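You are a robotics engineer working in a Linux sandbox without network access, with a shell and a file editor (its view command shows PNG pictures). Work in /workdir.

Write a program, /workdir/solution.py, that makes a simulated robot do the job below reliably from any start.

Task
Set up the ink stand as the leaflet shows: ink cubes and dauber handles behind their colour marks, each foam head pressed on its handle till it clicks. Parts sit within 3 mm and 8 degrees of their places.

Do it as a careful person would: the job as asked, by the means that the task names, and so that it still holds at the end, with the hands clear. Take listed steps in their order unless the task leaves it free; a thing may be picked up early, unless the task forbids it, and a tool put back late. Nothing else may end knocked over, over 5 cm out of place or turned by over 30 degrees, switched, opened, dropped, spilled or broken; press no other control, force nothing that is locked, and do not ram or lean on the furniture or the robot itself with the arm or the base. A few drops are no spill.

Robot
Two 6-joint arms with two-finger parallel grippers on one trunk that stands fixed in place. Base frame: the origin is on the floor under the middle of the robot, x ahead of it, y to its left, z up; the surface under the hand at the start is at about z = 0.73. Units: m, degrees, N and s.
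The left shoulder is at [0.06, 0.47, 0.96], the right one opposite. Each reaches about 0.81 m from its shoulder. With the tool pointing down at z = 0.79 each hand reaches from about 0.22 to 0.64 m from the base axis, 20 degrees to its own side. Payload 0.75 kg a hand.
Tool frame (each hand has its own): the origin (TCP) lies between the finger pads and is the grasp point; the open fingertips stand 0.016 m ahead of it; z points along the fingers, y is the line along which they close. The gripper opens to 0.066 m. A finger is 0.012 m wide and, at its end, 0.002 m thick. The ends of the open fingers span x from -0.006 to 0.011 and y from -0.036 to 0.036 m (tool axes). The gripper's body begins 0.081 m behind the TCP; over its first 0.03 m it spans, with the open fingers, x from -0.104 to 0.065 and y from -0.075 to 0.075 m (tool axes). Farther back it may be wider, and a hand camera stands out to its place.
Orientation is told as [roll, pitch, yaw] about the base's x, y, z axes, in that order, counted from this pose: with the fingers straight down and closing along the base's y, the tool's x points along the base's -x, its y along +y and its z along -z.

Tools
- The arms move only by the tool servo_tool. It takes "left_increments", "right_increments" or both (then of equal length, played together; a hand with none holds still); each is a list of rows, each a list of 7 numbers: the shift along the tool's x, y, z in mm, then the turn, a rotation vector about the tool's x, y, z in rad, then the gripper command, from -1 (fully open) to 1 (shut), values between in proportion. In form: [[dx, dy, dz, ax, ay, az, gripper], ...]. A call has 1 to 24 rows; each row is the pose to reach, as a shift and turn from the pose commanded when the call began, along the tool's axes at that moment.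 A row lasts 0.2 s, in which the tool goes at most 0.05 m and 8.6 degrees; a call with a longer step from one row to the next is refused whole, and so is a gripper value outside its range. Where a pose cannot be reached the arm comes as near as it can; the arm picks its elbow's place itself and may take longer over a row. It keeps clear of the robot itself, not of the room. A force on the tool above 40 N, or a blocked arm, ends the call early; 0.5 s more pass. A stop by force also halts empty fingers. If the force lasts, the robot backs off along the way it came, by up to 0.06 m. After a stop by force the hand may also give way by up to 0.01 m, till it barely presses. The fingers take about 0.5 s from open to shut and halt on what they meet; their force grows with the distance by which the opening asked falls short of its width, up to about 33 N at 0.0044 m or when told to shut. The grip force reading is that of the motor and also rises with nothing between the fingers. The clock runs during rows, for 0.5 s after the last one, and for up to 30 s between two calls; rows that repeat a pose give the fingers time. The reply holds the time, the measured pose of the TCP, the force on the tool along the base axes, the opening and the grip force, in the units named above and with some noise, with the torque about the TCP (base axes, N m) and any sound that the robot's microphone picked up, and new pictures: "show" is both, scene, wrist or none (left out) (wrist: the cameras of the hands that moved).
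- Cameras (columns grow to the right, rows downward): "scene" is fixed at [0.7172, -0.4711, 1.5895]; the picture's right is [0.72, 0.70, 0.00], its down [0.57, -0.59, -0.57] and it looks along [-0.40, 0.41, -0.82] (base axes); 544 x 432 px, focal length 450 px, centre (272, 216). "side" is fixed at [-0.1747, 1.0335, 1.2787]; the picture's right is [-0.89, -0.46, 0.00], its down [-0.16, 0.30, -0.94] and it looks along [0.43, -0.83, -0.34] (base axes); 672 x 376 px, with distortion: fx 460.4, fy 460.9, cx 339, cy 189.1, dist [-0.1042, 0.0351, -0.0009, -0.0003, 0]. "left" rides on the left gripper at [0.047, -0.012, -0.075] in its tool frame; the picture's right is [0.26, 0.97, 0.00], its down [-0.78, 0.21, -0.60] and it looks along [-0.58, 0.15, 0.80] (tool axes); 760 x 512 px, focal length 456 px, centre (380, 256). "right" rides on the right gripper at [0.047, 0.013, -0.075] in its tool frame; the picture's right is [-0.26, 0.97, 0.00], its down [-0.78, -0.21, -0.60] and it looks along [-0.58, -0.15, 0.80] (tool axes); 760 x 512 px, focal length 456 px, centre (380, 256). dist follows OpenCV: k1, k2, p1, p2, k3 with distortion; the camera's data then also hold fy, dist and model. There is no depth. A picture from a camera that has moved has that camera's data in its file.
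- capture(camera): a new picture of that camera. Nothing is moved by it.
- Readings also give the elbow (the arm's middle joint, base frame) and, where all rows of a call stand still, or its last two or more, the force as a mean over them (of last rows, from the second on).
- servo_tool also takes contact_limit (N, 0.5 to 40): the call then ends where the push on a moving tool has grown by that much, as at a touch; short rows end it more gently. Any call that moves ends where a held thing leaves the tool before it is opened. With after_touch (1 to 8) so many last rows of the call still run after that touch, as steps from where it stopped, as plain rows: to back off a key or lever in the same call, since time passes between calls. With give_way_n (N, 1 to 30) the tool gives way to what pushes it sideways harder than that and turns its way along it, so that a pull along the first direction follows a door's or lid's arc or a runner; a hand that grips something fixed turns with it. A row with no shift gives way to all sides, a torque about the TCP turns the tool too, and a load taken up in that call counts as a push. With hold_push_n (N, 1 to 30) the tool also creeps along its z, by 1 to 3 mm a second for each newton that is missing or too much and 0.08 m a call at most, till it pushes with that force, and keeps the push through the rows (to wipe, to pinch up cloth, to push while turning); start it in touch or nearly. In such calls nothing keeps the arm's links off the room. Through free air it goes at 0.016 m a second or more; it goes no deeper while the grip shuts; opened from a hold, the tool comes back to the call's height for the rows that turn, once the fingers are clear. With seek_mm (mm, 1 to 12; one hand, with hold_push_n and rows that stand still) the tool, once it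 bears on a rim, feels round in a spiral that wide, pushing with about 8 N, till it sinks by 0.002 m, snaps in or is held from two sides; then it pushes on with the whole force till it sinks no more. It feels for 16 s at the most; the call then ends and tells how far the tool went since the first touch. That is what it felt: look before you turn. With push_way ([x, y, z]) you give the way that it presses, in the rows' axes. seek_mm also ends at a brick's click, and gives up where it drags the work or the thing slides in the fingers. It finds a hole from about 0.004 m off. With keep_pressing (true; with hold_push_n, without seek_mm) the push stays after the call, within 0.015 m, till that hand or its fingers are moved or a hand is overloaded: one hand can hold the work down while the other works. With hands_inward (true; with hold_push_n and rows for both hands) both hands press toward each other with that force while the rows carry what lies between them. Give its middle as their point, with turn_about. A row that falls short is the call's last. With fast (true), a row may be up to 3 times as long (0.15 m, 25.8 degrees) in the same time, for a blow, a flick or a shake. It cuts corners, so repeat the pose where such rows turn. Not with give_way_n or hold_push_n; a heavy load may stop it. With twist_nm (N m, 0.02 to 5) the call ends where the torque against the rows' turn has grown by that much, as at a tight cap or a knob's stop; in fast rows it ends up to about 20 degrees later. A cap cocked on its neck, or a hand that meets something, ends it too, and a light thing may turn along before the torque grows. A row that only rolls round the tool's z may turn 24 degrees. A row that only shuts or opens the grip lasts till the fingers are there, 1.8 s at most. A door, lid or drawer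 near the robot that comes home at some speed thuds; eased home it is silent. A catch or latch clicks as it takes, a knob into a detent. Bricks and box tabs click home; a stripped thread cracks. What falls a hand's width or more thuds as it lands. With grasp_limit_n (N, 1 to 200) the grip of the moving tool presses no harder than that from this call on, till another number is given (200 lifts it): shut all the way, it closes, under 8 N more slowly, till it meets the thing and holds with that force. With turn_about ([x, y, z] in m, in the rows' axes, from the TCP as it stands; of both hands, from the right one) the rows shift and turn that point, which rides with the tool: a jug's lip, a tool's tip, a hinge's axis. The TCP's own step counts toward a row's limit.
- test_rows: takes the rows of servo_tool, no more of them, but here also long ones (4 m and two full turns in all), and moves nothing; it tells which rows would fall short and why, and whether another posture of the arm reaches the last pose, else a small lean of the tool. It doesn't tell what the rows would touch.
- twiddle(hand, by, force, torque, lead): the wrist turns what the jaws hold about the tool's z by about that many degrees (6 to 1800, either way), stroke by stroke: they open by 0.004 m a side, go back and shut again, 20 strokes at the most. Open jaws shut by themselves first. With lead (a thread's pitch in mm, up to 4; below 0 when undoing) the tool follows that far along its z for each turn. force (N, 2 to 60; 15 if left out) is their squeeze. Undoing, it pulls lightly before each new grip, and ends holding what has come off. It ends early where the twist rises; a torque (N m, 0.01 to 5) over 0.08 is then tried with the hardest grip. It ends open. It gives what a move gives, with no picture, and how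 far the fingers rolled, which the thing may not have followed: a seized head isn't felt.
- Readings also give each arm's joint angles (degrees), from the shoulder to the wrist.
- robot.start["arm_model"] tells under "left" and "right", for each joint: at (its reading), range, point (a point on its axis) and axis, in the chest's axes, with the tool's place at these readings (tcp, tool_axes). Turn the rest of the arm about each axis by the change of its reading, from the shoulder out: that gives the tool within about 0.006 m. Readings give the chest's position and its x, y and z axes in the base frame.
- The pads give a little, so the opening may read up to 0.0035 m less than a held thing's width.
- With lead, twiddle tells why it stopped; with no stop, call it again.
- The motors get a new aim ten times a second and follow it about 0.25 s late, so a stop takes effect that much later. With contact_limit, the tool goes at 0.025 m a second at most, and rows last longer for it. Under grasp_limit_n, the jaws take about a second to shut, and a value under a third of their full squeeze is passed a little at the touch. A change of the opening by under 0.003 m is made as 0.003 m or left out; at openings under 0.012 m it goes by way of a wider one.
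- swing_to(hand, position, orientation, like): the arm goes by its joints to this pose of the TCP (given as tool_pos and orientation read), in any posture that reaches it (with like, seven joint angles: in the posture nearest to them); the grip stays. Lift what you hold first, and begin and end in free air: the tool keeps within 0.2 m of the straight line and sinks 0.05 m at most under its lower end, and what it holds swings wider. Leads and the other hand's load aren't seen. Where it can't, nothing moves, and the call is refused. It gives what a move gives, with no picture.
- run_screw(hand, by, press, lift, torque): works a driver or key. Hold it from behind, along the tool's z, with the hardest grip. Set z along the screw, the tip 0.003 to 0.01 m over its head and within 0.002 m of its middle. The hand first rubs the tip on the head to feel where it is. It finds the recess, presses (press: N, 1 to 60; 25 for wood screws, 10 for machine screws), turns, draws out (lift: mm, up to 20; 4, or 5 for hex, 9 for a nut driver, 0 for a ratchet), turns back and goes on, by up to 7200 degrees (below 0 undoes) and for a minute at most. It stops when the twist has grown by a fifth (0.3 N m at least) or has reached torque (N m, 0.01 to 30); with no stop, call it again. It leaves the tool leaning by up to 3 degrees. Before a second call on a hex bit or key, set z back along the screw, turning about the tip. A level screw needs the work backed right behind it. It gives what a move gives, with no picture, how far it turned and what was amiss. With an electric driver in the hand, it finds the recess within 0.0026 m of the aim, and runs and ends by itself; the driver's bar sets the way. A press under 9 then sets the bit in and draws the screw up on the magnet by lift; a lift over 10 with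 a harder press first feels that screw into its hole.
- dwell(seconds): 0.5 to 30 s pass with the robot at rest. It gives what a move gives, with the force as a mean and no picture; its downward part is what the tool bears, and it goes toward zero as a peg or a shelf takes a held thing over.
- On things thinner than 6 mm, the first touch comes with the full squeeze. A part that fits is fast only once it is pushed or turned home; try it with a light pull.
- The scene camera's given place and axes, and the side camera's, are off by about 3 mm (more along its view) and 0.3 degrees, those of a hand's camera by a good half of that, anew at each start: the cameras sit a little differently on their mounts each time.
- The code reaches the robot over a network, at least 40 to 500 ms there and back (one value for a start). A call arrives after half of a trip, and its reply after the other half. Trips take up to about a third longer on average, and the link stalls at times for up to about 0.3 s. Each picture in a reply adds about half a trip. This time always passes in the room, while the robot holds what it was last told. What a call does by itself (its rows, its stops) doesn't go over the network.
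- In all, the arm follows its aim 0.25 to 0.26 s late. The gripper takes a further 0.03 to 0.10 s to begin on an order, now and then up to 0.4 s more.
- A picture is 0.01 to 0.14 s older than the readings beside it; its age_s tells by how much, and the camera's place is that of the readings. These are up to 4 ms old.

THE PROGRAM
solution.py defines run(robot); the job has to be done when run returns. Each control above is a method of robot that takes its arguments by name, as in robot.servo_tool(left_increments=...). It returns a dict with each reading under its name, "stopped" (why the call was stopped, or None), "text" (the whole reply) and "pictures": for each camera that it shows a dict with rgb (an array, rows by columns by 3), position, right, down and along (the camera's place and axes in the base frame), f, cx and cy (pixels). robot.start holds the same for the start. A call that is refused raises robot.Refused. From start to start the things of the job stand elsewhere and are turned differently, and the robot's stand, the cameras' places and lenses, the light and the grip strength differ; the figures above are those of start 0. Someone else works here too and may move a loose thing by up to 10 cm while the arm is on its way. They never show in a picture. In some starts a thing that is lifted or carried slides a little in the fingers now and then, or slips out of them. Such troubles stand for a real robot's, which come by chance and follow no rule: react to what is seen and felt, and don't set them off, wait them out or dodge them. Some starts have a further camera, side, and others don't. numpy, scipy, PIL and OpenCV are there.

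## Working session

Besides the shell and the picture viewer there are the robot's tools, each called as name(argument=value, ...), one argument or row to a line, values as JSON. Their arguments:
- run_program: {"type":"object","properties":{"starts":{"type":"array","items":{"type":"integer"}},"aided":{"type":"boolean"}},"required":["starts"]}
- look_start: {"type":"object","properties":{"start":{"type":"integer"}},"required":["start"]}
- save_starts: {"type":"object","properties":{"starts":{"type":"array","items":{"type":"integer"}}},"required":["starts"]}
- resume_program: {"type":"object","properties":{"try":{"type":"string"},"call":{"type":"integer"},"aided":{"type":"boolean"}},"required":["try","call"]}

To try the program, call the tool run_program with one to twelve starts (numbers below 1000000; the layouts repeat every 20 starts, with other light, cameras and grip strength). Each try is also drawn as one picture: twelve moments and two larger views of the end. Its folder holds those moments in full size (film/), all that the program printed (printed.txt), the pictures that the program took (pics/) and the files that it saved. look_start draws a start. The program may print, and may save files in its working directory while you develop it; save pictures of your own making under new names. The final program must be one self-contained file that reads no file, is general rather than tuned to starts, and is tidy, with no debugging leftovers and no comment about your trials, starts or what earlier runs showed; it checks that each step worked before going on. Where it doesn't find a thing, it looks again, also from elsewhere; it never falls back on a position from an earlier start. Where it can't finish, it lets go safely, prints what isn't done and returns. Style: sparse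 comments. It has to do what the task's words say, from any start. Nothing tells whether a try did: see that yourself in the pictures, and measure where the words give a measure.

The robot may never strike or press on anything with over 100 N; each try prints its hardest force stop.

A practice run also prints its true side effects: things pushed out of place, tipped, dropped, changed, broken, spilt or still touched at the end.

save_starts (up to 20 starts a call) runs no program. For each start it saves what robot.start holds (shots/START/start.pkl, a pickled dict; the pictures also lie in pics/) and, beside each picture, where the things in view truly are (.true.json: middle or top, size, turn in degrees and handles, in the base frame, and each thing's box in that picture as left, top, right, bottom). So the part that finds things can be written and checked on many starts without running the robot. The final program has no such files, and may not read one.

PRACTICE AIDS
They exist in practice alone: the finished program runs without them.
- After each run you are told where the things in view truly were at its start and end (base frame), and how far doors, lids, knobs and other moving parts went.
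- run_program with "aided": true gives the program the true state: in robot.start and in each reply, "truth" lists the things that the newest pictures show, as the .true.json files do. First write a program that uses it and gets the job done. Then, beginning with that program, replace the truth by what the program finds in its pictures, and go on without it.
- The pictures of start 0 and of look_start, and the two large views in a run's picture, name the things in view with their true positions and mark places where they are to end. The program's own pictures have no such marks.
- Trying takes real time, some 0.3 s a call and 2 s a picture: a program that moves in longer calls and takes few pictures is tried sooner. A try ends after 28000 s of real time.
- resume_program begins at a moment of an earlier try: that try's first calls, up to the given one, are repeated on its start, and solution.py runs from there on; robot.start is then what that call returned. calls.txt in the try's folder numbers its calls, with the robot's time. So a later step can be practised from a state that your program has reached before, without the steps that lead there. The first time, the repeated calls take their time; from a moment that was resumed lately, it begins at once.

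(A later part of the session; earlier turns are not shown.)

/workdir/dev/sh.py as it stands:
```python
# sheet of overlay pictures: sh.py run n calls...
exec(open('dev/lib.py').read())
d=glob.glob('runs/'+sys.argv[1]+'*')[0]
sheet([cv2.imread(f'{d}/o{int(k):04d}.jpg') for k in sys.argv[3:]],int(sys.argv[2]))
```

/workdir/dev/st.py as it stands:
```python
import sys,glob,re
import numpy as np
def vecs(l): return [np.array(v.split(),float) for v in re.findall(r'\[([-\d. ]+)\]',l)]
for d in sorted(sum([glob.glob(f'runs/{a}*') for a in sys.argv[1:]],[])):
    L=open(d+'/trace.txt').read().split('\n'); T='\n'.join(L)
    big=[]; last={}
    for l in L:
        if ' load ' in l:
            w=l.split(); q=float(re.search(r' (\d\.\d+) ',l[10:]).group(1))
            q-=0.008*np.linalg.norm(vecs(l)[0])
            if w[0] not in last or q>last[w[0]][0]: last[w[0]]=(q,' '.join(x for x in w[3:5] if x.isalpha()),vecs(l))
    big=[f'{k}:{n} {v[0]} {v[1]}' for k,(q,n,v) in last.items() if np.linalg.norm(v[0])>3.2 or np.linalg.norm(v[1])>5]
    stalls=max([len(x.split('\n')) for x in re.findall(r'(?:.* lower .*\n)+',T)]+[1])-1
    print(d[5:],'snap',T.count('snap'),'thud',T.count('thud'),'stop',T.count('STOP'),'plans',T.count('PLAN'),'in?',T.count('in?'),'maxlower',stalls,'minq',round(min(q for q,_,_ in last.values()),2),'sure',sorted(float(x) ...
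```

run_program(
  starts=[100191,200099,200003,200031,200062,200012,200035,200087,200032,200090,200021,200013],
)

```text
start 100191: the program ran to its end; ended at 930 s after 473 calls; force stops 0; side effects: none; picture: runs/034_start100191/film.png
truly, at the start (base frame, m): ink stand base middle [0.53, -0.02, 0.765], turned -90.0 degrees; dauber rail middle [0.395, -0.02, 0.745], turned -90.0 degrees; ink cube middle [0.379, 0.256, 0.75], turned -83.0 degrees; dauber handle middle [0.482, 0.188, 0.775], turned -90.0 degrees; ink cube middle [0.574, 0.319, 0.75], turned -83.0 degrees; dauber handle middle [0.58, 0.256, 0.775], turned -90.0 degrees; ink cube middle [0.389, 0.321, 0.75], turned -95.0 degrees; dauber handle middle [0.393, 0.189, 0.775], turned -90.0 degrees; ink cube middle [0.479, -0.298, 0.75], turned -82.0 degrees; dauber handle middle [0.571, -0.362, 0.775], turned -90.0 degrees; ink cube middle [0.581, -0.295, 0.75], turned -103.0 degrees; dauber handle middle [0.386, -0.292, 0.775], turned -90.0 degrees; ink cube middle [0.388, -0.359, 0.75], turned -95.0 degrees; dauber handle middle [0.479, -0.359, 0.775], turned -90.0 degrees; foam head middle [0.573, 0.189, 0.751], turned -33.0 degrees; foam head middle [0.474, 0.255, 0.751], turned -90.0 degrees
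truly, at the end (base frame, m): ink stand base middle [0.521, -0.011, 0.765], turned -92.0 degrees; dauber rail middle [0.557, -0.012, 0.781], turned -92.0 degrees; ink cube middle [0.501, 0.105, 0.768], turned -92.0 degrees; dauber handle middle [0.56, 0.104, 0.793], turned -93.0 degrees; ink cube middle [0.5, 0.059, 0.768], turned -92.0 degrees; dauber handle middle [0.559, 0.057, 0.793], turned -76.0 degrees; ink cube middle [0.499, 0.012, 0.768], turned -92.0 degrees; dauber handle middle [0.558, 0.011, 0.793], turned -124.0 degrees; ink cube middle [0.497, -0.032, 0.768], turned -92.0 degrees; dauber handle middle [0.556, -0.035, 0.793], turned -63.0 degrees; ink cube middle [0.495, -0.079, 0.768], turned -92.0 degrees; dauber handle middle [0.555, -0.081, 0.793], turned -83.0 degrees; ink cube middle [0.493, -0.125, 0.768], turned -92.0 degrees; dauber handle middle [0.554, -0.127, 0.793], turned -84.0 degrees; foam head middle [0.56, 0.104, 0.835], turned 6.0 degrees; foam head middle [0.559, 0.057, 0.835], turned -98.0 degrees
The ink stand is set up.

start 200099: the program ran to its end; ended at 877 s after 471 calls; force stops 0; side effects: none; picture: runs/034_start200099/film.png
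truly, at the start (base frame, m): ink stand base middle [0.475, -0.033, 0.765], turned -89.0 degrees; dauber rail middle [0.34, -0.035, 0.745], turned -89.0 degrees; ink cube middle [0.319, 0.24, 0.75], turned -82.0 degrees; dauber handle middle [0.424, 0.174, 0.775], turned -89.0 degrees; ink cube middle [0.514, 0.307, 0.75], turned -82.0 degrees; dauber handle middle [0.52, 0.244, 0.775], turned -89.0 degrees; ink cube middle [0.328, 0.306, 0.75], turned -95.0 degrees; dauber handle middle [0.334, 0.173, 0.775], turned -89.0 degrees; ink cube middle [0.428, -0.312, 0.75], turned -81.0 degrees; dauber handle middle [0.522, -0.374, 0.775], turned -89.0 degrees; ink cube middle [0.531, -0.307, 0.75], turned -102.0 degrees; dauber handle middle [0.335, -0.308, 0.775], turned -89.0 degrees; ink cube middle [0.339, -0.374, 0.75], turned -94.0 degrees; dauber handle middle [0.429, -0.373, 0.775], turned -89.0 degrees; foam head middle [0.541, 0.159, 0.751], turned -10.0 degrees; foam head middle [0.414, 0.241, 0.751], turned -89.0 degrees
truly, at the end (base frame, m): ink stand base middle [0.475, -0.033, 0.765], turned -89.0 degrees; dauber rail middle [0.511, -0.033, 0.781], turned -89.0 degrees; ink cube middle [0.449, 0.081, 0.768], turned -89.0 degrees; dauber handle middle [0.509, 0.083, 0.793], turned -82.0 degrees; ink cube middle [0.45, 0.036, 0.768], turned -89.0 degrees; dauber handle middle [0.51, 0.037, 0.793], turned -111.0 degrees; ink cube middle [0.451, -0.011, 0.768], turned -89.0 degrees; dauber handle middle [0.51, -0.01, 0.793], turned -83.0 degrees; ink cube middle [0.451, -0.057, 0.768], turned -89.0 degrees; dauber handle middle [0.511, -0.056, 0.793], turned -68.0 degrees; ink cube middle [0.452, -0.103, 0.768], turned -89.0 degrees; dauber handle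 middle [0.513, -0.102, 0.793], turned -84.0 degrees; ink cube middle [0.453, -0.148, 0.768], turned -89.0 degrees; dauber handle middle [0.513, -0.148, 0.793], turned -81.0 degrees; foam head middle [0.509, 0.083, 0.835], turned 19.0 degrees; foam head middle [0.51, 0.037, 0.835], turned -114.0 degrees
The ink stand is set up.

start 200003: the program ran to its end; ended at 1313 s after 583 calls; force stops 0; side effects: none; picture: runs/034_start200003/film.png
truly, at the start (base frame, m): ink stand base middle [0.404, -0.037, 0.765], turned 96.0 degrees; dauber rail middle [0.292, -0.034, 0.745], turned -89.0 degrees; ink cube middle [0.272, 0.242, 0.75], turned -83.0 degrees; dauber handle middle [0.377, 0.175, 0.775], turned -89.0 degrees; ink cube middle [0.467, 0.308, 0.75], turned -83.0 degrees; dauber handle middle [0.473, 0.244, 0.775], turned -89.0 degrees; ink cube middle [0.282, 0.307, 0.75], turned -95.0 degrees; dauber handle middle [0.287, 0.175, 0.775], turned -89.0 degrees; ink cube middle [0.378, -0.31, 0.75], turned -81.0 degrees; dauber handle middle [0.472, -0.373, 0.775], turned -89.0 degrees; ink cube middle [0.481, -0.307, 0.75], turned -102.0 degrees; dauber handle middle [0.285, -0.306, 0.775], turned -89.0 degrees; ink cube middle [0.288, -0.372, 0.75], turned -95.0 degrees; dauber handle middle [0.379, -0.372, 0.775], turned -89.0 degrees; foam head middle [0.475, 0.175, 0.751], turned -89.0 degrees; foam head middle [0.367, 0.243, 0.751], turned -89.0 degrees
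truly, at the end (base frame, m): ink stand base middle [0.404, -0.037, 0.765], turned 96.0 degrees; dauber rail middle [0.368, -0.041, 0.781], turned -84.0 degrees; ink cube middle [0.438, -0.15, 0.768], turned -84.0 degrees; dauber handle middle [0.379, -0.155, 0.793], turned -75.0 degrees; ink cube middle [0.435, -0.103, 0.768], turned -85.0 degrees; dauber handle middle [0.375, -0.11, 0.793], turned -118.0 degrees; ink cube middle [0.43, -0.058, 0.768], turned -84.0 degrees; dauber handle middle [0.37, -0.063, 0.793], turned -97.0 degrees; ink cube middle [0.425, -0.013, 0.768], turned -84.0 degrees; dauber handle middle [0.365, -0.018, 0.793], turned -73.0 degrees; ink cube middle [0.421, 0.034, 0.768], turned -85.0 degrees; dauber handle middle [0.362, 0.028, 0.793], turned -76.0 degrees; ink cube middle [0.417, 0.079, 0.768], turned -84.0 degrees; dauber handle middle [0.357, 0.073, 0.793], turned -45.0 degrees; foam head middle [0.379, -0.155, 0.835], turned -67.0 degrees; foam head middle [0.375, -0.11, 0.835], turned -76.0 degrees
The ink stand is set up.

start 200031: the program ran to its end; ended at 946 s after 465 calls; force stops 0; side effects: none; picture: runs/034_start200031/film.png
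truly, at the start (base frame, m): ink stand base middle [0.53, -0.02, 0.765], turned -90.0 degrees; dauber rail middle [0.395, -0.02, 0.745], turned -90.0 degrees; ink cube middle [0.379, 0.256, 0.75], turned -83.0 degrees; dauber handle middle [0.482, 0.188, 0.775], turned -90.0 degrees; ink cube middle [0.574, 0.319, 0.75], turned -83.0 degrees; dauber handle middle [0.579, 0.256, 0.775], turned -90.0 degrees; ink cube middle [0.389, 0.321, 0.75], turned -95.0 degrees; dauber handle middle [0.393, 0.189, 0.775], turned -90.0 degrees; ink cube middle [0.479, -0.298, 0.75], turned -82.0 degrees; dauber handle middle [0.571, -0.362, 0.775], turned -90.0 degrees; ink cube middle [0.581, -0.295, 0.75], turned -103.0 degrees; dauber handle middle [0.386, -0.292, 0.775], turned -90.0 degrees; ink cube middle [0.388, -0.359, 0.75], turned -95.0 degrees; dauber handle middle [0.479, -0.359, 0.775], turned -90.0 degrees; foam head middle [0.573, 0.189, 0.751], turned -33.0 degrees; foam head middle [0.474, 0.255, 0.751], turned -90.0 degrees
truly, at the end (base frame, m): ink stand base middle [0.516, -0.008, 0.765], turned -93.0 degrees; dauber rail middle [0.553, -0.01, 0.781], turned -93.0 degrees; ink cube middle [0.498, 0.108, 0.768], turned -93.0 degrees; dauber handle middle [0.558, 0.106, 0.793], turned -87.0 degrees; ink cube middle [0.496, 0.062, 0.768], turned -93.0 degrees; dauber handle middle [0.556, 0.059, 0.793], turned -122.0 degrees; ink cube middle [0.494, 0.016, 0.768], turned -93.0 degrees; dauber handle middle [0.554, 0.013, 0.793], turned -86.0 degrees; ink cube middle [0.492, -0.029, 0.768], turned -93.0 degrees; dauber handle middle [0.552, -0.033, 0.793], turned -59.0 degrees; ink cube middle [0.489, -0.075, 0.768], turned -93.0 degrees; dauber handle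 middle [0.548, -0.079, 0.793], turned -84.0 degrees; ink cube middle [0.487, -0.121, 0.768], turned -93.0 degrees; dauber handle middle [0.547, -0.124, 0.793], turned -84.0 degrees; foam head middle [0.558, 0.106, 0.835], turned -5.0 degrees; foam head middle [0.556, 0.059, 0.835], turned -95.0 degrees
The ink stand is set up.

start 200062: the program ran to its end; ended at 945 s after 482 calls; force stops 0; side effects: none; picture: runs/034_start200062/film.png
truly, at the start (base frame, m): ink stand base middle [0.425, -0.028, 0.765], turned -90.0 degrees; dauber rail middle [0.29, -0.028, 0.745], turned -90.0 degrees; ink cube middle [0.274, 0.248, 0.75], turned -83.0 degrees; dauber handle middle [0.378, 0.18, 0.775], turned -90.0 degrees; ink cube middle [0.47, 0.311, 0.75], turned -83.0 degrees; dauber handle middle [0.475, 0.248, 0.775], turned -90.0 degrees; ink cube middle [0.284, 0.313, 0.75], turned -95.0 degrees; dauber handle middle [0.288, 0.18, 0.775], turned -90.0 degrees; ink cube middle [0.374, -0.306, 0.75], turned -82.0 degrees; dauber handle middle [0.467, -0.37, 0.775], turned -90.0 degrees; ink cube middle [0.477, -0.303, 0.75], turned -103.0 degrees; dauber handle middle [0.281, -0.3, 0.775], turned -90.0 degrees; ink cube middle [0.283, -0.367, 0.75], turned -95.0 degrees; dauber handle middle [0.374, -0.367, 0.775], turned -90.0 degrees; foam head middle [0.476, 0.179, 0.751], turned -90.0 degrees; foam head middle [0.369, 0.247, 0.751], turned -90.0 degrees
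truly, at the end (base frame, m): ink stand base middle [0.425, -0.028, 0.765], turned -90.0 degrees; dauber rail middle [0.461, -0.028, 0.781], turned -90.0 degrees; ink cube middle [0.401, 0.087, 0.768], turned -90.0 degrees; dauber handle middle [0.462, 0.087, 0.793], turned -99.0 degrees; ink cube middle [0.401, 0.041, 0.768], turned -90.0 degrees; dauber handle middle [0.461, 0.042, 0.793], turned -68.0 degrees; ink cube middle [0.402, -0.006, 0.768], turned -90.0 degrees; dauber handle middle [0.461, -0.004, 0.793], turned -83.0 degrees; ink cube middle [0.402, -0.05, 0.768], turned -90.0 degrees; dauber handle middle [0.462, -0.051, 0.793], turned -64.0 degrees; ink cube middle [0.402, -0.097, 0.768], turned -90.0 degrees; dauber handle middle [0.46, -0.097, 0.793], turned -87.0 degrees; ink cube middle [0.402, -0.143, 0.768], turned -90.0 degrees; dauber handle middle [0.461, -0.143, 0.793], turned -86.0 degrees; foam head middle [0.462, 0.087, 0.835], turned -67.0 degrees; foam head middle [0.461, 0.042, 0.835], turned -103.0 degrees
the orange handle has slipped
the orange handle has slipped
the orange handle has slipped
the green cube is not where it was
The ink stand is set up.

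start 200012: the program ran to its end; ended at 889 s after 505 calls; force stops 0; side effects: none; picture: runs/034_start200012/film.png
truly, at the start (base frame, m): ink stand base middle [0.48, -0.12, 0.765], turned -90.0 degrees; dauber rail middle [0.345, -0.12, 0.745], turned -90.0 degrees; ink cube middle [0.329, 0.156, 0.75], turned -83.0 degrees; dauber handle middle [0.432, 0.088, 0.775], turned -90.0 degrees; ink cube middle [0.524, 0.219, 0.75], turned -83.0 degrees; dauber handle middle [0.53, 0.156, 0.775], turned -90.0 degrees; ink cube middle [0.339, 0.221, 0.75], turned -95.0 degrees; dauber handle middle [0.343, 0.089, 0.775], turned -90.0 degrees; ink cube middle [0.429, -0.398, 0.75], turned -82.0 degrees; dauber handle middle [0.521, -0.462, 0.775], turned -90.0 degrees; ink cube middle [0.531, -0.395, 0.75], turned -103.0 degrees; dauber handle middle [0.336, -0.392, 0.775], turned -90.0 degrees; ink cube middle [0.338, -0.459, 0.75], turned -95.0 degrees; dauber handle middle [0.429, -0.459, 0.775], turned -90.0 degrees; foam head middle [0.531, 0.087, 0.751], turned -90.0 degrees; foam head middle [0.424, 0.155, 0.751], turned -90.0 degrees
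truly, at the end (base frame, m): ink stand base middle [0.48, -0.12, 0.765], turned -90.0 degrees; dauber rail middle [0.516, -0.12, 0.781], turned -90.0 degrees; ink cube middle [0.457, -0.006, 0.768], turned -90.0 degrees; dauber handle middle [0.515, -0.005, 0.793], turned -88.0 degrees; ink cube middle [0.457, -0.05, 0.768], turned -90.0 degrees; dauber handle middle [0.516, -0.051, 0.793], turned -92.0 degrees; ink cube middle [0.456, -0.096, 0.768], turned -90.0 degrees; dauber handle middle [0.516, -0.097, 0.793], turned -101.0 degrees; ink cube middle [0.456, -0.143, 0.768], turned -90.0 degrees; dauber handle middle [0.516, -0.143, 0.793], turned -60.0 degrees; ink cube middle [0.457, -0.188, 0.768], turned -90.0 degrees; dauber handle middle [0.516, -0.189, 0.793], turned -77.0 degrees; ink cube middle [0.456, -0.235, 0.768], turned -90.0 degrees; dauber handle middle [0.516, -0.235, 0.793], turned -81.0 degrees; foam head middle [0.515, -0.005, 0.835], turned -91.0 degrees; foam head middle [0.516, -0.051, 0.835], turned -104.0 degrees
The ink stand is set up.

start 200035: the program ran to its end; ended at 1004 s after 482 calls; force stops 0; side effects: none; picture: runs/034_start200035/film.png
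truly, at the start (base frame, m): ink stand base middle [0.519, -0.035, 0.765], turned -89.0 degrees; dauber rail middle [0.384, -0.038, 0.745], turned -89.0 degrees; ink cube middle [0.362, 0.238, 0.75], turned -82.0 degrees; dauber handle middle [0.467, 0.172, 0.775], turned -89.0 degrees; ink cube middle [0.556, 0.305, 0.75], turned -82.0 degrees; dauber handle middle [0.562, 0.242, 0.775], turned -89.0 degrees; ink cube middle [0.37, 0.303, 0.75], turned -94.0 degrees; dauber handle middle [0.377, 0.171, 0.775], turned -89.0 degrees; ink cube middle [0.474, -0.314, 0.75], turned -81.0 degrees; dauber handle middle [0.568, -0.376, 0.775], turned -89.0 degrees; ink cube middle [0.577, -0.309, 0.75], turned -101.0 degrees; dauber handle middle [0.381, -0.31, 0.775], turned -89.0 degrees; ink cube middle [0.385, -0.377, 0.75], turned -94.0 degrees; dauber handle middle [0.475, -0.375, 0.775], turned -89.0 degrees; foam head middle [0.565, 0.173, 0.751], turned -89.0 degrees; foam head middle [0.457, 0.239, 0.751], turned -89.0 degrees
truly, at the end (base frame, m): ink stand base middle [0.519, -0.035, 0.765], turned -89.0 degrees; dauber rail middle [0.555, -0.034, 0.781], turned -89.0 degrees; ink cube middle [0.493, 0.079, 0.768], turned -89.0 degrees; dauber handle middle [0.553, 0.082, 0.793], turned -83.0 degrees; ink cube middle [0.494, 0.033, 0.768], turned -89.0 degrees; dauber handle middle [0.554, 0.036, 0.793], turned -119.0 degrees; ink cube middle [0.495, -0.011, 0.768], turned -89.0 degrees; dauber handle middle [0.554, -0.01, 0.793], turned -73.0 degrees; ink cube middle [0.496, -0.058, 0.768], turned -89.0 degrees; dauber handle middle [0.556, -0.057, 0.793], turned -80.0 degrees; ink cube middle [0.497, -0.104, 0.768], turned -89.0 degrees; dauber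 handle middle [0.557, -0.102, 0.793], turned -80.0 degrees; ink cube middle [0.498, -0.15, 0.768], turned -89.0 degrees; dauber handle middle [0.557, -0.148, 0.793], turned -69.0 degrees; foam head middle [0.553, 0.082, 0.835], turned -73.0 degrees; foam head middle [0.554, 0.036, 0.835], turned -86.0 degrees
The ink stand is set up.

start 200087: the program ran to its end; ended at 1098 s after 526 calls; force stops 0; side effects: none; picture: runs/034_start200087/film.png
truly, at the start (base frame, m): ink stand base middle [0.58, -0.02, 0.765], turned -90.0 degrees; dauber rail middle [0.445, -0.02, 0.745], turned -90.0 degrees; ink cube middle [0.429, 0.256, 0.75], turned -83.0 degrees; dauber handle middle [0.532, 0.188, 0.775], turned -90.0 degrees; ink cube middle [0.624, 0.319, 0.75], turned -83.0 degrees; dauber handle middle [0.63, 0.256, 0.775], turned -90.0 degrees; ink cube middle [0.439, 0.321, 0.75], turned -95.0 degrees; dauber handle middle [0.443, 0.189, 0.775], turned -90.0 degrees; ink cube middle [0.529, -0.298, 0.75], turned -82.0 degrees; dauber handle middle [0.621, -0.362, 0.775], turned -90.0 degrees; ink cube middle [0.631, -0.295, 0.75], turned -103.0 degrees; dauber handle middle [0.436, -0.292, 0.775], turned -90.0 degrees; ink cube middle [0.438, -0.359, 0.75], turned -95.0 degrees; dauber handle middle [0.529, -0.359, 0.775], turned -90.0 degrees; foam head middle [0.631, 0.187, 0.751], turned -90.0 degrees; foam head middle [0.524, 0.255, 0.751], turned -90.0 degrees
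truly, at the end (base frame, m): ink stand base middle [0.537, -0.02, 0.765], turned -96.0 degrees; dauber rail middle [0.573, -0.024, 0.781], turned -96.0 degrees; ink cube middle [0.526, 0.097, 0.768], turned -97.0 degrees; dauber handle middle [0.586, 0.09, 0.793], turned -84.0 degrees; ink cube middle [0.522, 0.051, 0.768], turned -96.0 degrees; dauber handle middle [0.58, 0.045, 0.793], turned -97.0 degrees; ink cube middle [0.517, 0.005, 0.768], turned -96.0 degrees; dauber handle middle [0.576, -0.001, 0.793], turned -90.0 degrees; ink cube middle [0.512, -0.04, 0.768], turned -96.0 degrees; dauber handle middle [0.571, -0.047, 0.793], turned -66.0 degrees; ink cube middle [0.506, -0.086, 0.768], turned -96.0 degrees; dauber handle middle [0.565, -0.093, 0.793], turned -67.0 degrees; ink cube middle [0.501, -0.131, 0.768], turned -96.0 degrees; dauber handle middle [0.56, -0.139, 0.793], turned -71.0 degrees; foam head middle [0.586, 0.09, 0.835], turned -104.0 degrees; foam head middle [0.58, 0.045, 0.835], turned -101.0 degrees
the red cube is not where it was
The ink stand is set up.

start 200032: the program ran to its end; ended at 935 s after 506 calls; force stops 0; side effects: none; picture: runs/034_start200032/film.png
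truly, at the start (base frame, m): ink stand base middle [0.48, -0.12, 0.765], turned -90.0 degrees; dauber rail middle [0.345, -0.12, 0.745], turned -90.0 degrees; ink cube middle [0.329, 0.156, 0.75], turned -83.0 degrees; dauber handle middle [0.432, 0.088, 0.775], turned -90.0 degrees; ink cube middle [0.524, 0.219, 0.75], turned -83.0 degrees; dauber handle middle [0.53, 0.156, 0.775], turned -90.0 degrees; ink cube middle [0.339, 0.221, 0.75], turned -95.0 degrees; dauber handle middle [0.343, 0.089, 0.775], turned -90.0 degrees; ink cube middle [0.429, -0.398, 0.75], turned -82.0 degrees; dauber handle middle [0.521, -0.462, 0.775], turned -90.0 degrees; ink cube middle [0.531, -0.395, 0.75], turned -103.0 degrees; dauber handle middle [0.336, -0.392, 0.775], turned -90.0 degrees; ink cube middle [0.338, -0.459, 0.75], turned -95.0 degrees; dauber handle middle [0.429, -0.459, 0.775], turned -90.0 degrees; foam head middle [0.531, 0.087, 0.751], turned -90.0 degrees; foam head middle [0.424, 0.155, 0.751], turned -90.0 degrees
truly, at the end (base frame, m): ink stand base middle [0.48, -0.12, 0.765], turned -90.0 degrees; dauber rail middle [0.516, -0.12, 0.781], turned -90.0 degrees; ink cube middle [0.457, -0.006, 0.768], turned -90.0 degrees; dauber handle middle [0.516, -0.005, 0.793], turned -100.0 degrees; ink cube middle [0.456, -0.051, 0.768], turned -90.0 degrees; dauber handle middle [0.516, -0.051, 0.793], turned -93.0 degrees; ink cube middle [0.456, -0.097, 0.768], turned -90.0 degrees; dauber handle middle [0.516, -0.098, 0.793], turned -100.0 degrees; ink cube middle [0.456, -0.143, 0.768], turned -91.0 degrees; dauber handle middle [0.515, -0.144, 0.793], turned -61.0 degrees; ink cube middle [0.456, -0.189, 0.768], turned -90.0 degrees; dauber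 handle middle [0.516, -0.19, 0.793], turned -81.0 degrees; ink cube middle [0.456, -0.235, 0.768], turned -90.0 degrees; dauber handle middle [0.515, -0.235, 0.793], turned -60.0 degrees; foam head middle [0.516, -0.005, 0.835], turned -85.0 degrees; foam head middle [0.516, -0.051, 0.835], turned -88.0 degrees
The ink stand is set up.

start 200090: the program ran to its end; ended at 860 s after 472 calls; force stops 0; side effects: none; picture: runs/034_start200090/film.png
truly, at the start (base frame, m): ink stand base middle [0.48, -0.07, 0.765], turned -90.0 degrees; dauber rail middle [0.345, -0.07, 0.745], turned -90.0 degrees; ink cube middle [0.329, 0.206, 0.75], turned -83.0 degrees; dauber handle middle [0.432, 0.138, 0.775], turned -90.0 degrees; ink cube middle [0.524, 0.269, 0.75], turned -83.0 degrees; dauber handle middle [0.53, 0.206, 0.775], turned -90.0 degrees; ink cube middle [0.339, 0.271, 0.75], turned -95.0 degrees; dauber handle middle [0.343, 0.139, 0.775], turned -90.0 degrees; ink cube middle [0.429, -0.348, 0.75], turned -82.0 degrees; dauber handle middle [0.521, -0.412, 0.775], turned -90.0 degrees; ink cube middle [0.531, -0.345, 0.75], turned -103.0 degrees; dauber handle middle [0.336, -0.342, 0.775], turned -90.0 degrees; ink cube middle [0.338, -0.409, 0.75], turned -95.0 degrees; dauber handle middle [0.429, -0.409, 0.775], turned -90.0 degrees; foam head middle [0.531, 0.137, 0.751], turned -90.0 degrees; foam head middle [0.424, 0.205, 0.751], turned -90.0 degrees
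truly, at the end (base frame, m): ink stand base middle [0.48, -0.07, 0.765], turned -90.0 degrees; dauber rail middle [0.516, -0.07, 0.781], turned -90.0 degrees; ink cube middle [0.456, 0.045, 0.768], turned -90.0 degrees; dauber handle middle [0.515, 0.045, 0.793], turned -100.0 degrees; ink cube middle [0.456, -0.002, 0.768], turned -90.0 degrees; dauber handle middle [0.516, -0.002, 0.793], turned -122.0 degrees; ink cube middle [0.457, -0.046, 0.768], turned -90.0 degrees; dauber handle middle [0.516, -0.047, 0.793], turned -90.0 degrees; ink cube middle [0.456, -0.093, 0.768], turned -90.0 degrees; dauber handle middle [0.517, -0.093, 0.793], turned -62.0 degrees; ink cube middle [0.457, -0.139, 0.768], turned -90.0 degrees; dauber handle middle [0.516, -0.139, 0.793], turned -79.0 degrees; ink cube middle [0.456, -0.185, 0.768], turned -90.0 degrees; dauber handle middle [0.515, -0.186, 0.793], turned -73.0 degrees; foam head middle [0.515, 0.045, 0.835], turned -76.0 degrees; foam head middle [0.516, -0.002, 0.835], turned -97.0 degrees
The ink stand is set up.

start 200021: the program ran to its end; ended at 1008 s after 584 calls; force stops 0; side effects: none; picture: runs/034_start200021/film.png
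truly, at the start (base frame, m): ink stand base middle [0.58, -0.12, 0.765], turned -90.0 degrees; dauber rail middle [0.445, -0.12, 0.745], turned -90.0 degrees; ink cube middle [0.429, 0.156, 0.75], turned -83.0 degrees; dauber handle middle [0.532, 0.088, 0.775], turned -90.0 degrees; ink cube middle [0.624, 0.219, 0.75], turned -83.0 degrees; dauber handle middle [0.63, 0.156, 0.775], turned -90.0 degrees; ink cube middle [0.439, 0.221, 0.75], turned -95.0 degrees; dauber handle middle [0.443, 0.089, 0.775], turned -90.0 degrees; ink cube middle [0.529, -0.398, 0.75], turned -82.0 degrees; dauber handle middle [0.621, -0.462, 0.775], turned -90.0 degrees; ink cube middle [0.631, -0.395, 0.75], turned -103.0 degrees; dauber handle middle [0.436, -0.392, 0.775], turned -90.0 degrees; ink cube middle [0.424, -0.459, 0.75], turned -19.0 degrees; dauber handle middle [0.529, -0.459, 0.775], turned -90.0 degrees; foam head middle [0.631, 0.087, 0.751], turned -90.0 degrees; foam head middle [0.524, 0.156, 0.751], turned -90.0 degrees
truly, at the end (base frame, m): ink stand base middle [0.539, -0.121, 0.765], turned -93.0 degrees; dauber rail middle [0.576, -0.123, 0.781], turned -93.0 degrees; ink cube middle [0.521, -0.005, 0.768], turned -93.0 degrees; dauber handle middle [0.582, -0.008, 0.793], turned -103.0 degrees; ink cube middle [0.52, -0.05, 0.768], turned -93.0 degrees; dauber handle middle [0.579, -0.054, 0.793], turned -76.0 degrees; ink cube middle [0.517, -0.097, 0.768], turned -93.0 degrees; dauber handle middle [0.577, -0.1, 0.793], turned -107.0 degrees; ink cube middle [0.514, -0.142, 0.768], turned -93.0 degrees; dauber handle middle [0.574, -0.146, 0.793], turned -64.0 degrees; ink cube middle [0.512, -0.189, 0.768], turned -93.0 degrees; dauber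 handle middle [0.572, -0.193, 0.793], turned -72.0 degrees; ink cube middle [0.51, -0.234, 0.768], turned -3.0 degrees; dauber handle middle [0.569, -0.238, 0.793], turned -64.0 degrees; foam head middle [0.582, -0.008, 0.835], turned -94.0 degrees; foam head middle [0.579, -0.054, 0.835], turned -121.0 degrees
The ink stand is set up.

start 200013: the program ran to its end; ended at 908 s after 438 calls; force stops 0; side effects: none; picture: runs/034_start200013/film.png
truly, at the start (base frame, m): ink stand base middle [0.43, -0.029, 0.765], turned -90.0 degrees; dauber rail middle [0.295, -0.03, 0.745], turned -90.0 degrees; ink cube middle [0.277, 0.245, 0.75], turned -83.0 degrees; dauber handle middle [0.381, 0.178, 0.775], turned -90.0 degrees; ink cube middle [0.472, 0.31, 0.75], turned -83.0 degrees; dauber handle middle [0.477, 0.247, 0.775], turned -90.0 degrees; ink cube middle [0.286, 0.311, 0.75], turned -95.0 degrees; dauber handle middle [0.291, 0.178, 0.775], turned -90.0 degrees; ink cube middle [0.38, -0.308, 0.75], turned -82.0 degrees; dauber handle middle [0.473, -0.371, 0.775], turned -90.0 degrees; ink cube middle [0.483, -0.304, 0.75], turned -102.0 degrees; dauber handle middle [0.287, -0.303, 0.775], turned -90.0 degrees; ink cube middle [0.29, -0.369, 0.75], turned -95.0 degrees; dauber handle middle [0.38, -0.369, 0.775], turned -90.0 degrees; foam head middle [0.479, 0.178, 0.751], turned -90.0 degrees; foam head middle [0.356, 0.232, 0.751], turned -177.0 degrees
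truly, at the end (base frame, m): ink stand base middle [0.43, -0.029, 0.765], turned -90.0 degrees; dauber rail middle [0.466, -0.029, 0.781], turned -90.0 degrees; ink cube middle [0.404, 0.086, 0.768], turned -90.0 degrees; dauber handle middle [0.465, 0.086, 0.793], turned -100.0 degrees; ink cube middle [0.406, 0.039, 0.768], turned -90.0 degrees; dauber handle middle [0.466, 0.04, 0.793], turned -91.0 degrees; ink cube middle [0.405, -0.006, 0.768], turned -90.0 degrees; dauber handle middle [0.465, -0.006, 0.793], turned -101.0 degrees; ink cube middle [0.405, -0.053, 0.768], turned -89.0 degrees; dauber handle middle [0.465, -0.053, 0.793], turned -80.0 degrees; ink cube middle [0.406, -0.099, 0.768], turned -89.0 degrees; dauber handle middle [0.467, -0.098, 0.793], turned -69.0 degrees; ink cube middle [0.406, -0.145, 0.768], turned -88.0 degrees; dauber handle middle [0.467, -0.144, 0.793], turned -82.0 degrees; foam head middle [0.465, 0.086, 0.835], turned -80.0 degrees; foam head middle [0.466, 0.04, 0.835], turned 162.0 degrees
The ink stand is set up.
```

```bash
cd /workdir && python dev/st.py $(ls runs | grep ^034) 2>&1 | cut -c1-260; grep -n "TROUBLE" runs/034_start200062/trace.txt; awk '/PLAN orange handle/{f=1} f{print; n++} n>48{exit}' runs/034_start200062/trace.txt | cut -c1-170
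```

```text
034_start100191 snap 6 thud 0 stop 0 plans 21 in? 19 maxlower 5 minq 0.59 sure [0.42, 0.44, 0.45] | [] []
034_start200003 snap 6 thud 0 stop 0 plans 27 in? 19 maxlower 5 minq 0.59 sure [0.38, 0.48, 0.52] | [] ['382:orange cube [ 1.3 -0.2  3.1] [-0.1  0.7 -0.2]']
034_start200012 snap 6 thud 0 stop 0 plans 24 in? 19 maxlower 5 minq 0.63 sure [-0.05, 0.44, 0.46] | [] []
034_start200013 snap 6 thud 0 stop 0 plans 19 in? 19 maxlower 6 minq 0.68 sure [-0.14, 0.5, 0.5] | [] ['120:yellow handle [ 3.3 -0.5 -1.5] [ 0.4  3.2 -0.2]']
034_start200021 snap 6 thud 0 stop 0 plans 26 in? 21 maxlower 10 minq 0.61 sure [0.5, 0.52, 0.53] | [] []
034_start200031 snap 6 thud 0 stop 0 plans 20 in? 19 maxlower 6 minq 0.58 sure [0.4, 0.5, 0.5] | [] []
034_start200032 snap 6 thud 0 stop 0 plans 24 in? 19 maxlower 6 minq 0.59 sure [-0.06, 0.43, 0.56] | [] []
034_start200035 snap 6 thud 0 stop 0 plans 22 in? 19 maxlower 5 minq 0.65 sure [0.44, 0.48, 0.48] | [] []
034_start200062 snap 6 thud 0 stop 0 plans 21 in? 19 maxlower 5 minq 0.19 sure [-0.16, -0.15, -0.15] | ['86 the orange handle has slipped', '93 the orange handle has slipped', '102 the orange handle has slipped', '408 the green cube is not where it was'] ['64:
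034_start200087 snap 6 thud 0 stop 0 plans 24 in? 19 maxlower 5 minq 0.62 sure [-0.15, 0.46, 0.47] | ['378 the red cube is not where it was'] ['107:red handle [ 3.2 -0.  -1.5] [0.  3.2 0. ]']
034_start200090 snap 6 thud 0 stop 0 plans 21 in? 19 maxlower 5 minq 0.59 sure [0.44, 0.48, 0.53] | [] []
034_start200099 snap 6 thud 0 stop 0 plans 21 in? 19 maxlower 6 minq 0.66 sure [0.44, 0.47, 0.56] | [] []
97:  86  222 TROUBLE the orange handle has slipped
107:  93  239 TROUBLE the orange handle has slipped
117: 102  269 TROUBLE the orange handle has slipped
495: 408  983 TROUBLE the green cube is not where it was
  77  206 PLAN orange handle left hand 0.22 tilt 8.0 [ 1.5  0.  71.3] 48.0 to [466.3  49.3  18. ]
  78  207   way left hand height 110.9 room 17.0
  80  210 target orange handle 0.72 169 [-0.3 -0.2  0. ] True
  81  212   settle [ 1.2 -0.6  1.2] [-0.3 -0.2  0.1]
  82  213   settle [-0.2 -0.  -0.2] [ 0.   0.  -0.2]
  83  214   settle [-0.5 -0.3 -0.6] [ 0.   0.1 -0.4]
  84  216 shut 0.0211 33.4
  84  216   way left hand height 173.7 room 17.9
  86  222   base 0.81 [ 0.2 -0.1 -0.1] [0. 0. 0.] 1
  86  222 load orange handle 0.2 127 [ 0.5  0.3 -0.2] [-0.8  0.6  0.1] [ 1.9 -0.6  6. ]
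  86  222 load orange handle 0.22 130 [ 0.2  4.1 -1.3] [-3.6 -0.1  0.5] [2.3 0.1 4.8]
  86  222 load orange handle 0.21 141 [-12.6  -0.   -3.7] [ 0.2 24.7 -0.2] [-36.3   0.3  11.8]
  86  222 TROUBLE the orange handle has slipped
  87  224   way left hand height 179.8 room 20.0
  89  227   base 0.78 [-0.1  0.   0. ] [-0.1 -0.   0. ] 2
  89  227   way left hand height 209.8 room 20.0
  91  232   base 0.75 [ 0.2 -0.  -0.3] [-0.  0.  0.] 2
  91  233   way left hand height 82.2 room 16.0
  93  239   base 0.7 [-0.1 -0.   0.1] [0.  0.1 0. ] 2
  93  239 load orange handle 0.24 127 [ 1.   1.2 -0.8] [-1.5  0.7  0.2] [ 2.1 -0.5  5.4]
  93  239 load orange handle 0.25 128 [ 0.5  2.6 -1.2] [-2.8  0.2  0.4] [ 2.3 -0.5  5. ]
  93  239 load orange handle 0.2 121 [-7.1  0.6  1.7] [-0.8 -5.5  0.1] [ 1.  -0.3  7.2]
  93  239 TROUBLE the orange handle has slipped
  94  242   way left hand height 131.9 room 20.0
  97  252   base 0.78 [ 0.1  0.1 -0.1] [ 0.  -0.1 -0.1] 2
  97  252   way left hand height 210.0 room 20.0
 100  261   base 0.54 [ 0.  -0.1 -0.4] [ 0. -0.  0.] 2
 100  263   way left hand height 82.2 room 16.0
 102  269   base 0.84 [-0.1  0.1 -0. ] [-0. -0.  0.] 2
 102  269 load orange handle 0.21 123 [ 0.1 -1.3 -1.5] [ 0.5 -0.5 -0.1] [ 2.6 -0.7  4.4]
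 102  269 load orange handle 0.22 124 [ 2.4 -0.5 -2.3] [-0.2  1.3  0. ] [ 2.9 -0.7  4. ]
 102  269 load orange handle 0.2 116 [  6.8  -0.7 -16. ] [ 1.3 16.8 -0.5] [-9.2  0.8 -4.7]
 102  269 TROUBLE the orange handle has slipped
 103  271   way left hand height 153.8 room 20.0
 105  277   base 0.5 [-0.  -0.1 -0.1] [-0.  0.  0.] 2
 105  277   way left hand height 209.5 room 20.0
 107  283   base 0.73 [ 0.1 -0.  -0.2] [ 0. -0. -0.] 2
 107  284   way left hand height 82.2 room 16.0
 109  290   base 0.63 [-0.1 -0.   0. ] [-0.  0. -0.] 2
 109  290 load orange handle 0.23 123 [ 0.1 -0.5 -2.2] [-0.2 -0.6 -0. ] [ 2.8 -0.7  3.8]
 109  290 load orange handle 0.53 126 [-2.1  7.3 -2.9] [-6.6 -2.6  0.6] [ 2.8 -0.1  3.2]
 109  290 load orange handle 0.15 136 [ 4.4 -0.1 -3. ] [-0.3 25.   0.4] [-19.6  -0.5  12.7]
 110  293   settle [-0.3 -0.4  0.8] [-0.2 -0.  -0. ]
 114  300   base 0.69 [-0.2 -0.1  0.3] [-0.   0.1 -0. ] 2
 114  300 target orange handle 0.78 165 [0.  0.4 0. ] True
 114  300 checkpoint 114
 114  301 PLAN yellow handle left hand 0.97 tilt 15.0 [ 0.6  0.  71.4] 48.0 to [466.1   3.2  18. ]
 115  302   way left hand height 103.3 room 20.0
 117  305   base 0.71 [0.2 0.2 0. ] [-0.   0.1  0. ] 2
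```

```bash
cd /workdir && ls runs/034_start200062/o00[789]*.jpg runs/034_start200062/o01[01]*.jpg | xargs -n1 basename | tr '\n' ' '; sed -n 55,90p runs/034_start200062/trace.txt | cut -c1-150; python dev/sh.py 034_start200062 2 80 86 93 102
```

```text
o0074.jpg o0077.jpg o0080.jpg o0086.jpg o0091.jpg o0093.jpg o0100.jpg o0102.jpg o0107.jpg o0114.jpg o0117.jpg   60  165   settle [ 0.8 -0.7  0.6] [-0.  -0.1 -0.4]
  61  167   settle [ 0.7 -0.  -0.2] [-0.1 -0.2  0.1]
  62  168 shut 0.0208 33.0
  62  168   way left hand height 154.1 room 20.0
  64  174   base 0.77 [-0.2  0.   0.1] [-0.  0. -0.] 2
  64  174 load red handle 0.42 117 [-0.8  1.5 -1.9] [-1.7 -1.  -0.1] [ 3.1 -0.4  4.7]
  64  174 load red handle 0.73 119 [-0.4  2.6 -2.3] [-2.6 -0.7 -0.1] [ 3.3 -0.4  4.4]
  64  174 load red handle 0.73 119 [-0.3  2.6 -2.4] [-2.6 -0.8 -0.1] [ 3.3 -0.4  4.3]
  64  174 taker rail 0.34 92 [0.3 0.5 0. ] -0.1
  64  174   way left hand height 129.3 room 19.2
  66  178   base 0.75 [-0.  -0.1 -0.1] [ 0.  0. -0.] 2
  66  178 load red handle 0.71 119 [ 0.1  0.1 -0.2] [-0.1  0.  -0. ] [ 3.3 -0.4  4.2]
  66  178 load red handle 0.72 119 [ 0.1  0.1 -0.2] [-0.1  0.  -0. ] [ 3.3 -0.4  4.2]
  66  178 load red handle 0.72 119 [ 0.1  0.1 -0.2] [-0.1  0.  -0. ] [ 3.3 -0.4  4.1]
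  66  178 taker rail 0.35 95 [ 0.5  0.6 -0. ] -0.0
  67  180   settle [-0.3 -0.2  0.1] [-0.  -0.1 -0.2]
  68  182   settle [-1.6  1.1 -0.4] [ 0.2  0.2 -0.1]
  69  184   settle [0.  0.  0.5] [ 0.  -0.   0.1]
  70  186   lower [0. 0.] [-0.1 -0.1 26.1] [-1.  2.  2.]
  71  188   lower [0. 0.] [ 0.3 -0.2 14.9] [ 4. -3.  4.]
  72  190   lower [0. 0.] [ 0.6 -0.6  3.1] [ 2. -2.  2.]
  73  195   lower [0. 0.] [ 1.5 -1.2  0.7] [-6.  6.  5.]
  74  198   base 0.8 [-0.  -0.1  0.1] [0. 0. 0.] 2
  74  198 load red handle 0.67 78 [ 1.4  0.2 -0.1] [-0.2  1.3 -0. ] [ 3.2 -0.4  4.1]
  74  198 load red handle 0.67 79 [ 1.4  0.2 -0.1] [-0.2  1.3 -0. ] [ 3.2 -0.4  4.1]
  74  198 load red handle 0.68 79 [ 1.4  0.2 -0. ] [-0.2  1.4  0. ] [ 3.1 -0.4  4.2]
  74  198 in? [ 0.6 -0.1  0.5] [0.8 0.5 0.1] False
  77  206   base 0.74 [ 0.2  0.1 -0.2] [-0.  0. -0.] 2
  77  206 seated red handle 0.67 112 [0.8 0.6 0.8] [-0.1 -0.2 -0. ] None sure 0.63
  77  206 checkpoint 77
  77  206 PLAN orange handle left hand 0.22 tilt 8.0 [ 1.5  0.  71.3] 48.0 to [466.3  49.3  18. ]
  78  207   way left hand height 110.9 room 17.0
  80  210 target orange handle 0.72 169 [-0.3 -0.2  0. ] True
  81  212   settle [ 1.2 -0.6  1.2] [-0.3 -0.2  0.1]
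  82  213   settle [-0.2 -0.  -0.2] [ 0.   0.  -0.2]
  83  214   settle [-0.5 -0.3 -0.6] [ 0.   0.1 -0.4]
```

View /workdir/v/a.png

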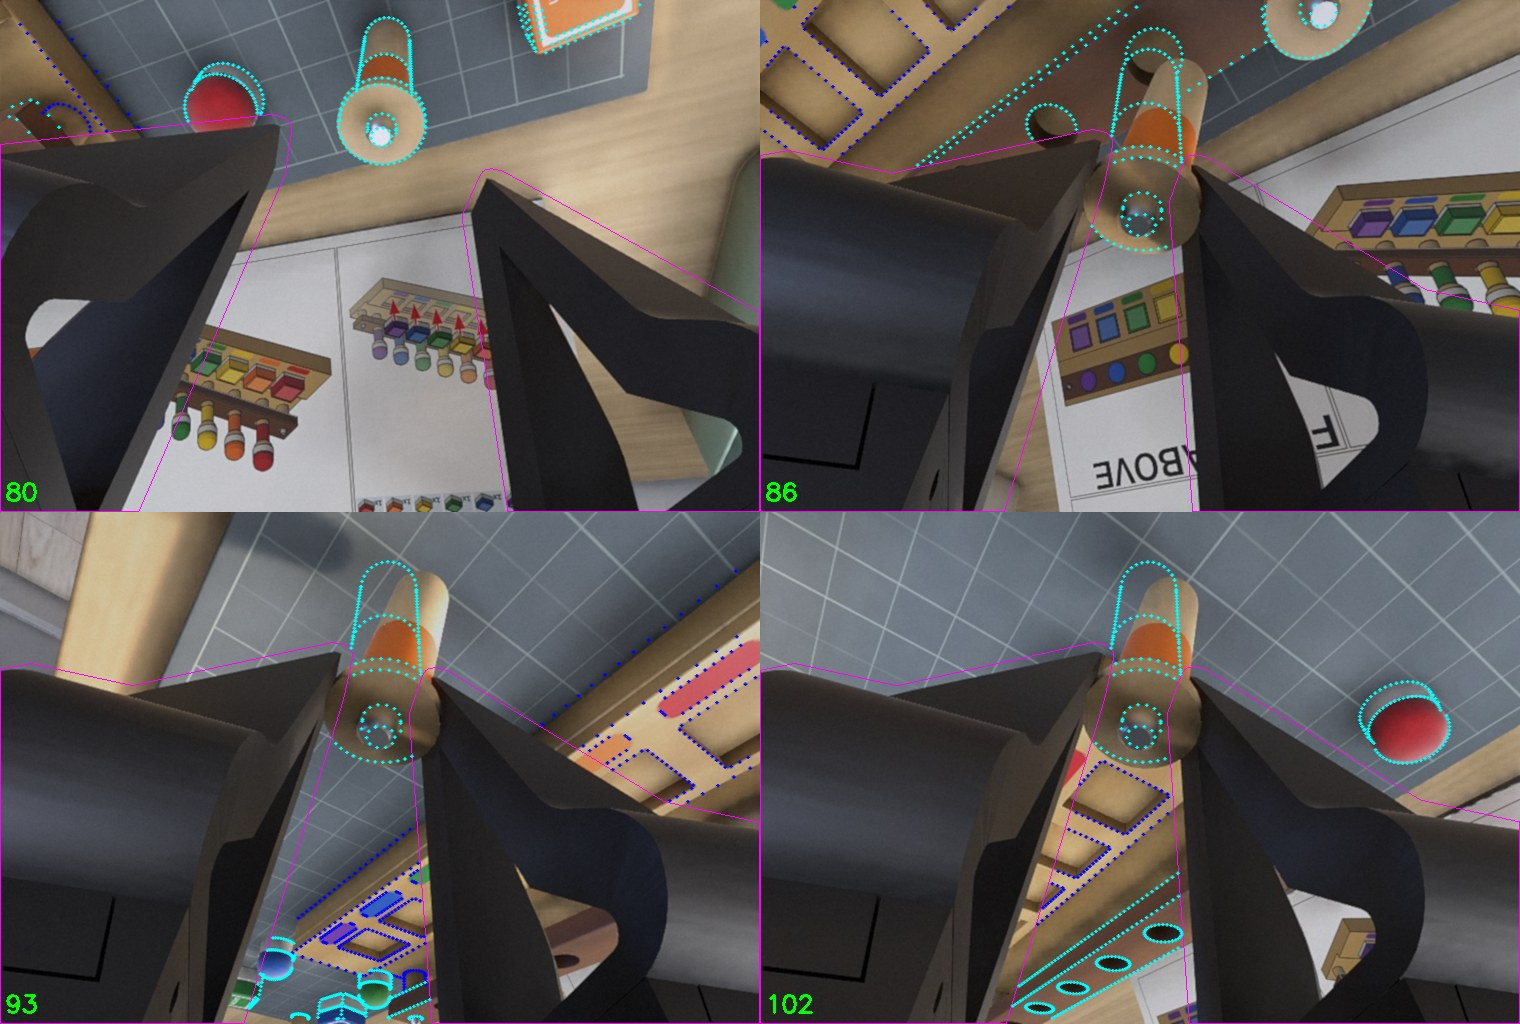

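```bash
cd /workdir && grep -n "def search" -A32 src/b_things.py; grep -n "def fit" -A62 src/b_things.py; grep -n "def stiffness" -A14 src/b_things.py;  grep -n "^HOLDS" -B12 -A10 src/e_plan.py
```

```text
197:def search(thing, views, things, shifts, turns=(0.0,), width=1.2, axis=EZ):
198-    """Of these shifts and turns, take the one with which the thing's edges meet the most contrast."""
199-    edges = [(view, *visible_edges(thing, view, things, unhidden)) for view in views]
200-    best = -np.inf, thing.T
201-    for turn in turns:
202-        T, score = nudged(thing.T, np.r_[0, 0, 0, turn * axis]), np.zeros(len(shifts))
203-        for view, P, D in edges:
204-            if len(P):
205-                every = slice(None, None, len(P) // 200 + 1)
206-                W, _, n, _ = edge_geometry(view, T, P[every], D[every])
207-                uv = view.project(W + shifts[:, None])
208-                found = contrast(view.sample(uv + width * n), view.sample(uv - width * n))
209-                score += every.step * (view.sees(uv) * (found - 0.3)).sum(1)
210-        best = max(best, (score.max(), shifted(T, shifts[score.argmax()])), key=lambda b: b[0])
211-    thing.T = best[1]
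212-
213-
214-def edge_offsets(view, uv, n, reach):
215-    """Offset of the likeliest edge along each normal, and its contrast."""
216-    s = np.arange(-reach - 1.5, reach + 1.6, 0.5)
217-    profile = view.sample(uv[:, None] + s[:, None] * n[:, None])
218-    slope, s = norm(profile[:, 4:] - profile[:, :-4], axis=-1), s[2:-2]
219-    peak = (slope[:, 1:-1] >= slope[:, :-2]) & (slope[:, 1:-1] > slope[:, 2:])
220-    strength = peak * contrast(slope[:, 1:-1, None], 0)
221-    k = (strength * np.sqrt(slope[:, 1:-1]) * np.exp(-2 * (s[1:-1] / reach) ** 2)).argmax(1)
222-    a, b, c = (slope[np.arange(len(k)), k + i] for i in range(3))
223-    return s[k + 1] + 0.25 * np.clip((a - c) / np.minimum(a - 2 * b + c, -1e-6), -1, 1), strength[np.arange(len(k)), k]
224-
225-
226-def laid_bare(thing, views, things, cover):
227-    """The share of the thing's edges that are found where the cover should hide them."""
228-    found = [np.full(3, 0.3)]
229-    for view in views:
248:def fit(thing, views, things, info=LEVEL, reach=0.0025):
249-    """Refine the thing's pose on the edges in the views; gives the share of edges found, and their number."""
250-    prior = thing.T
251-    for k, share in enumerate((1, 0.7, 0.45, 0.25, 0.1, 0)):
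252-        if k % 3 == 0:
253-            edges = [(view, *visible_edges(thing, view, things)) for view in views]
254-        rows = [np.zeros((0, 9))]
255-        for view, P, D in edges:
256-            if len(P):
257-                W, uv, n, gain = edge_geometry(view, thing.T, P, D)
258-                pixels = np.clip(np.round(share * reach * view.f / np.median(norm(W - view.eye, axis=1))), 2, 14)
259-                rows.append(np.c_[gain, np.cross(W - thing.T[:3, 3], gain),
260-                                  np.transpose(edge_offsets(view, uv, n, pixels)), np.full(len(W), pixels)])
261-        rows = np.vstack(rows)
262-        J, (e, strength, pixels), x = rows[:, :6], rows[:, 6:].T, np.zeros(6)
263-        for _ in range(3):
264-            Jw = J * (strength * robust(e - J @ x, 0.7 * pixels))[:, None]
265-            x = np.linalg.solve(Jw.T @ J + info, Jw.T @ e + info @ diff(prior, thing.T))
266-        thing.T = nudged(thing.T, x)
267-    return np.sum(strength * robust(e - J @ x, 2.0)) / max(len(e), 1), len(e)
238:def stiffness(shift, turn, R=np.eye(3), arm=np.zeros(3)):
239-    """Information matrix of a pose known within these spreads (mm, degrees), along the axes R, at the end of an arm."""
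240-    A = np.kron(np.eye(2), R.T) @ np.block([[np.eye(3), np.cross(arm, np.eye(3))], [np.zeros((3, 3)), np.eye(3)]])
241-    spread = np.maximum(np.r_[np.broadcast_to(shift, 3) * MM, np.broadcast_to(turn, 3) * DEG], 1e-6)
242-    return A.T @ np.diag(spread ** -2) @ A
243-
244-
245-LEVEL = stiffness((20, 20, 0), (0, 0, 17))
246-
247-
248-def fit(thing, views, things, info=LEVEL, reach=0.0025):
249-    """Refine the thing's pose on the edges in the views; gives the share of edges found, and their number."""
250-    prior = thing.T
251-    for k, share in enumerate((1, 0.7, 0.45, 0.25, 0.1, 0)):
252-        if k % 3 == 0:
52-@dataclass
53-class Hold:
54-    """How a shape is taken and put in (mm)."""
55-    point: tuple  # where the pads go
56-    depth: float  # how far the fingertips reach past that point
57-    width: float
58-    gaps: tuple  # opening beyond the width, when taking and when letting go
59-    entry: float  # how deep it goes into its place
60-    shifts: tuple = (0,)
61-    headings: tuple = (0,)
62-
63-
64:HOLDS = {
65-    BASE: Hold((0, POCKET_Y, 22.5), 3, 12.4, (16, 14), 0, shifts=(0, -46, 46), headings=(90, 270)),
66-    RAIL: Hold((0, 0, 7), 4.5, 32, (24, 16), PIN_TOP - POST, shifts=(0, -25, 25, -50, 50, -75, 75, -100, 100)),
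67-    HANDLE: Hold((0, 0, 64), 9, 24, (24, 12), POST + RAIL_HEIGHT - FLOOR),
68-    HEAD: Hold((0, 0, 7), 4.5, 26.8, (24, 10), PEG_TOP - COLLAR),
69-    CUBE: Hold((0, 0, 17), 6, 32, (22, 8), DECK - FLOOR)}
70-TILTS = (0, 8, -8, 15, -15, 21, -22, 26, -30, 30, 34, 38)
71-APPROACH = 0.04
72-
73-
74-@dataclass
```

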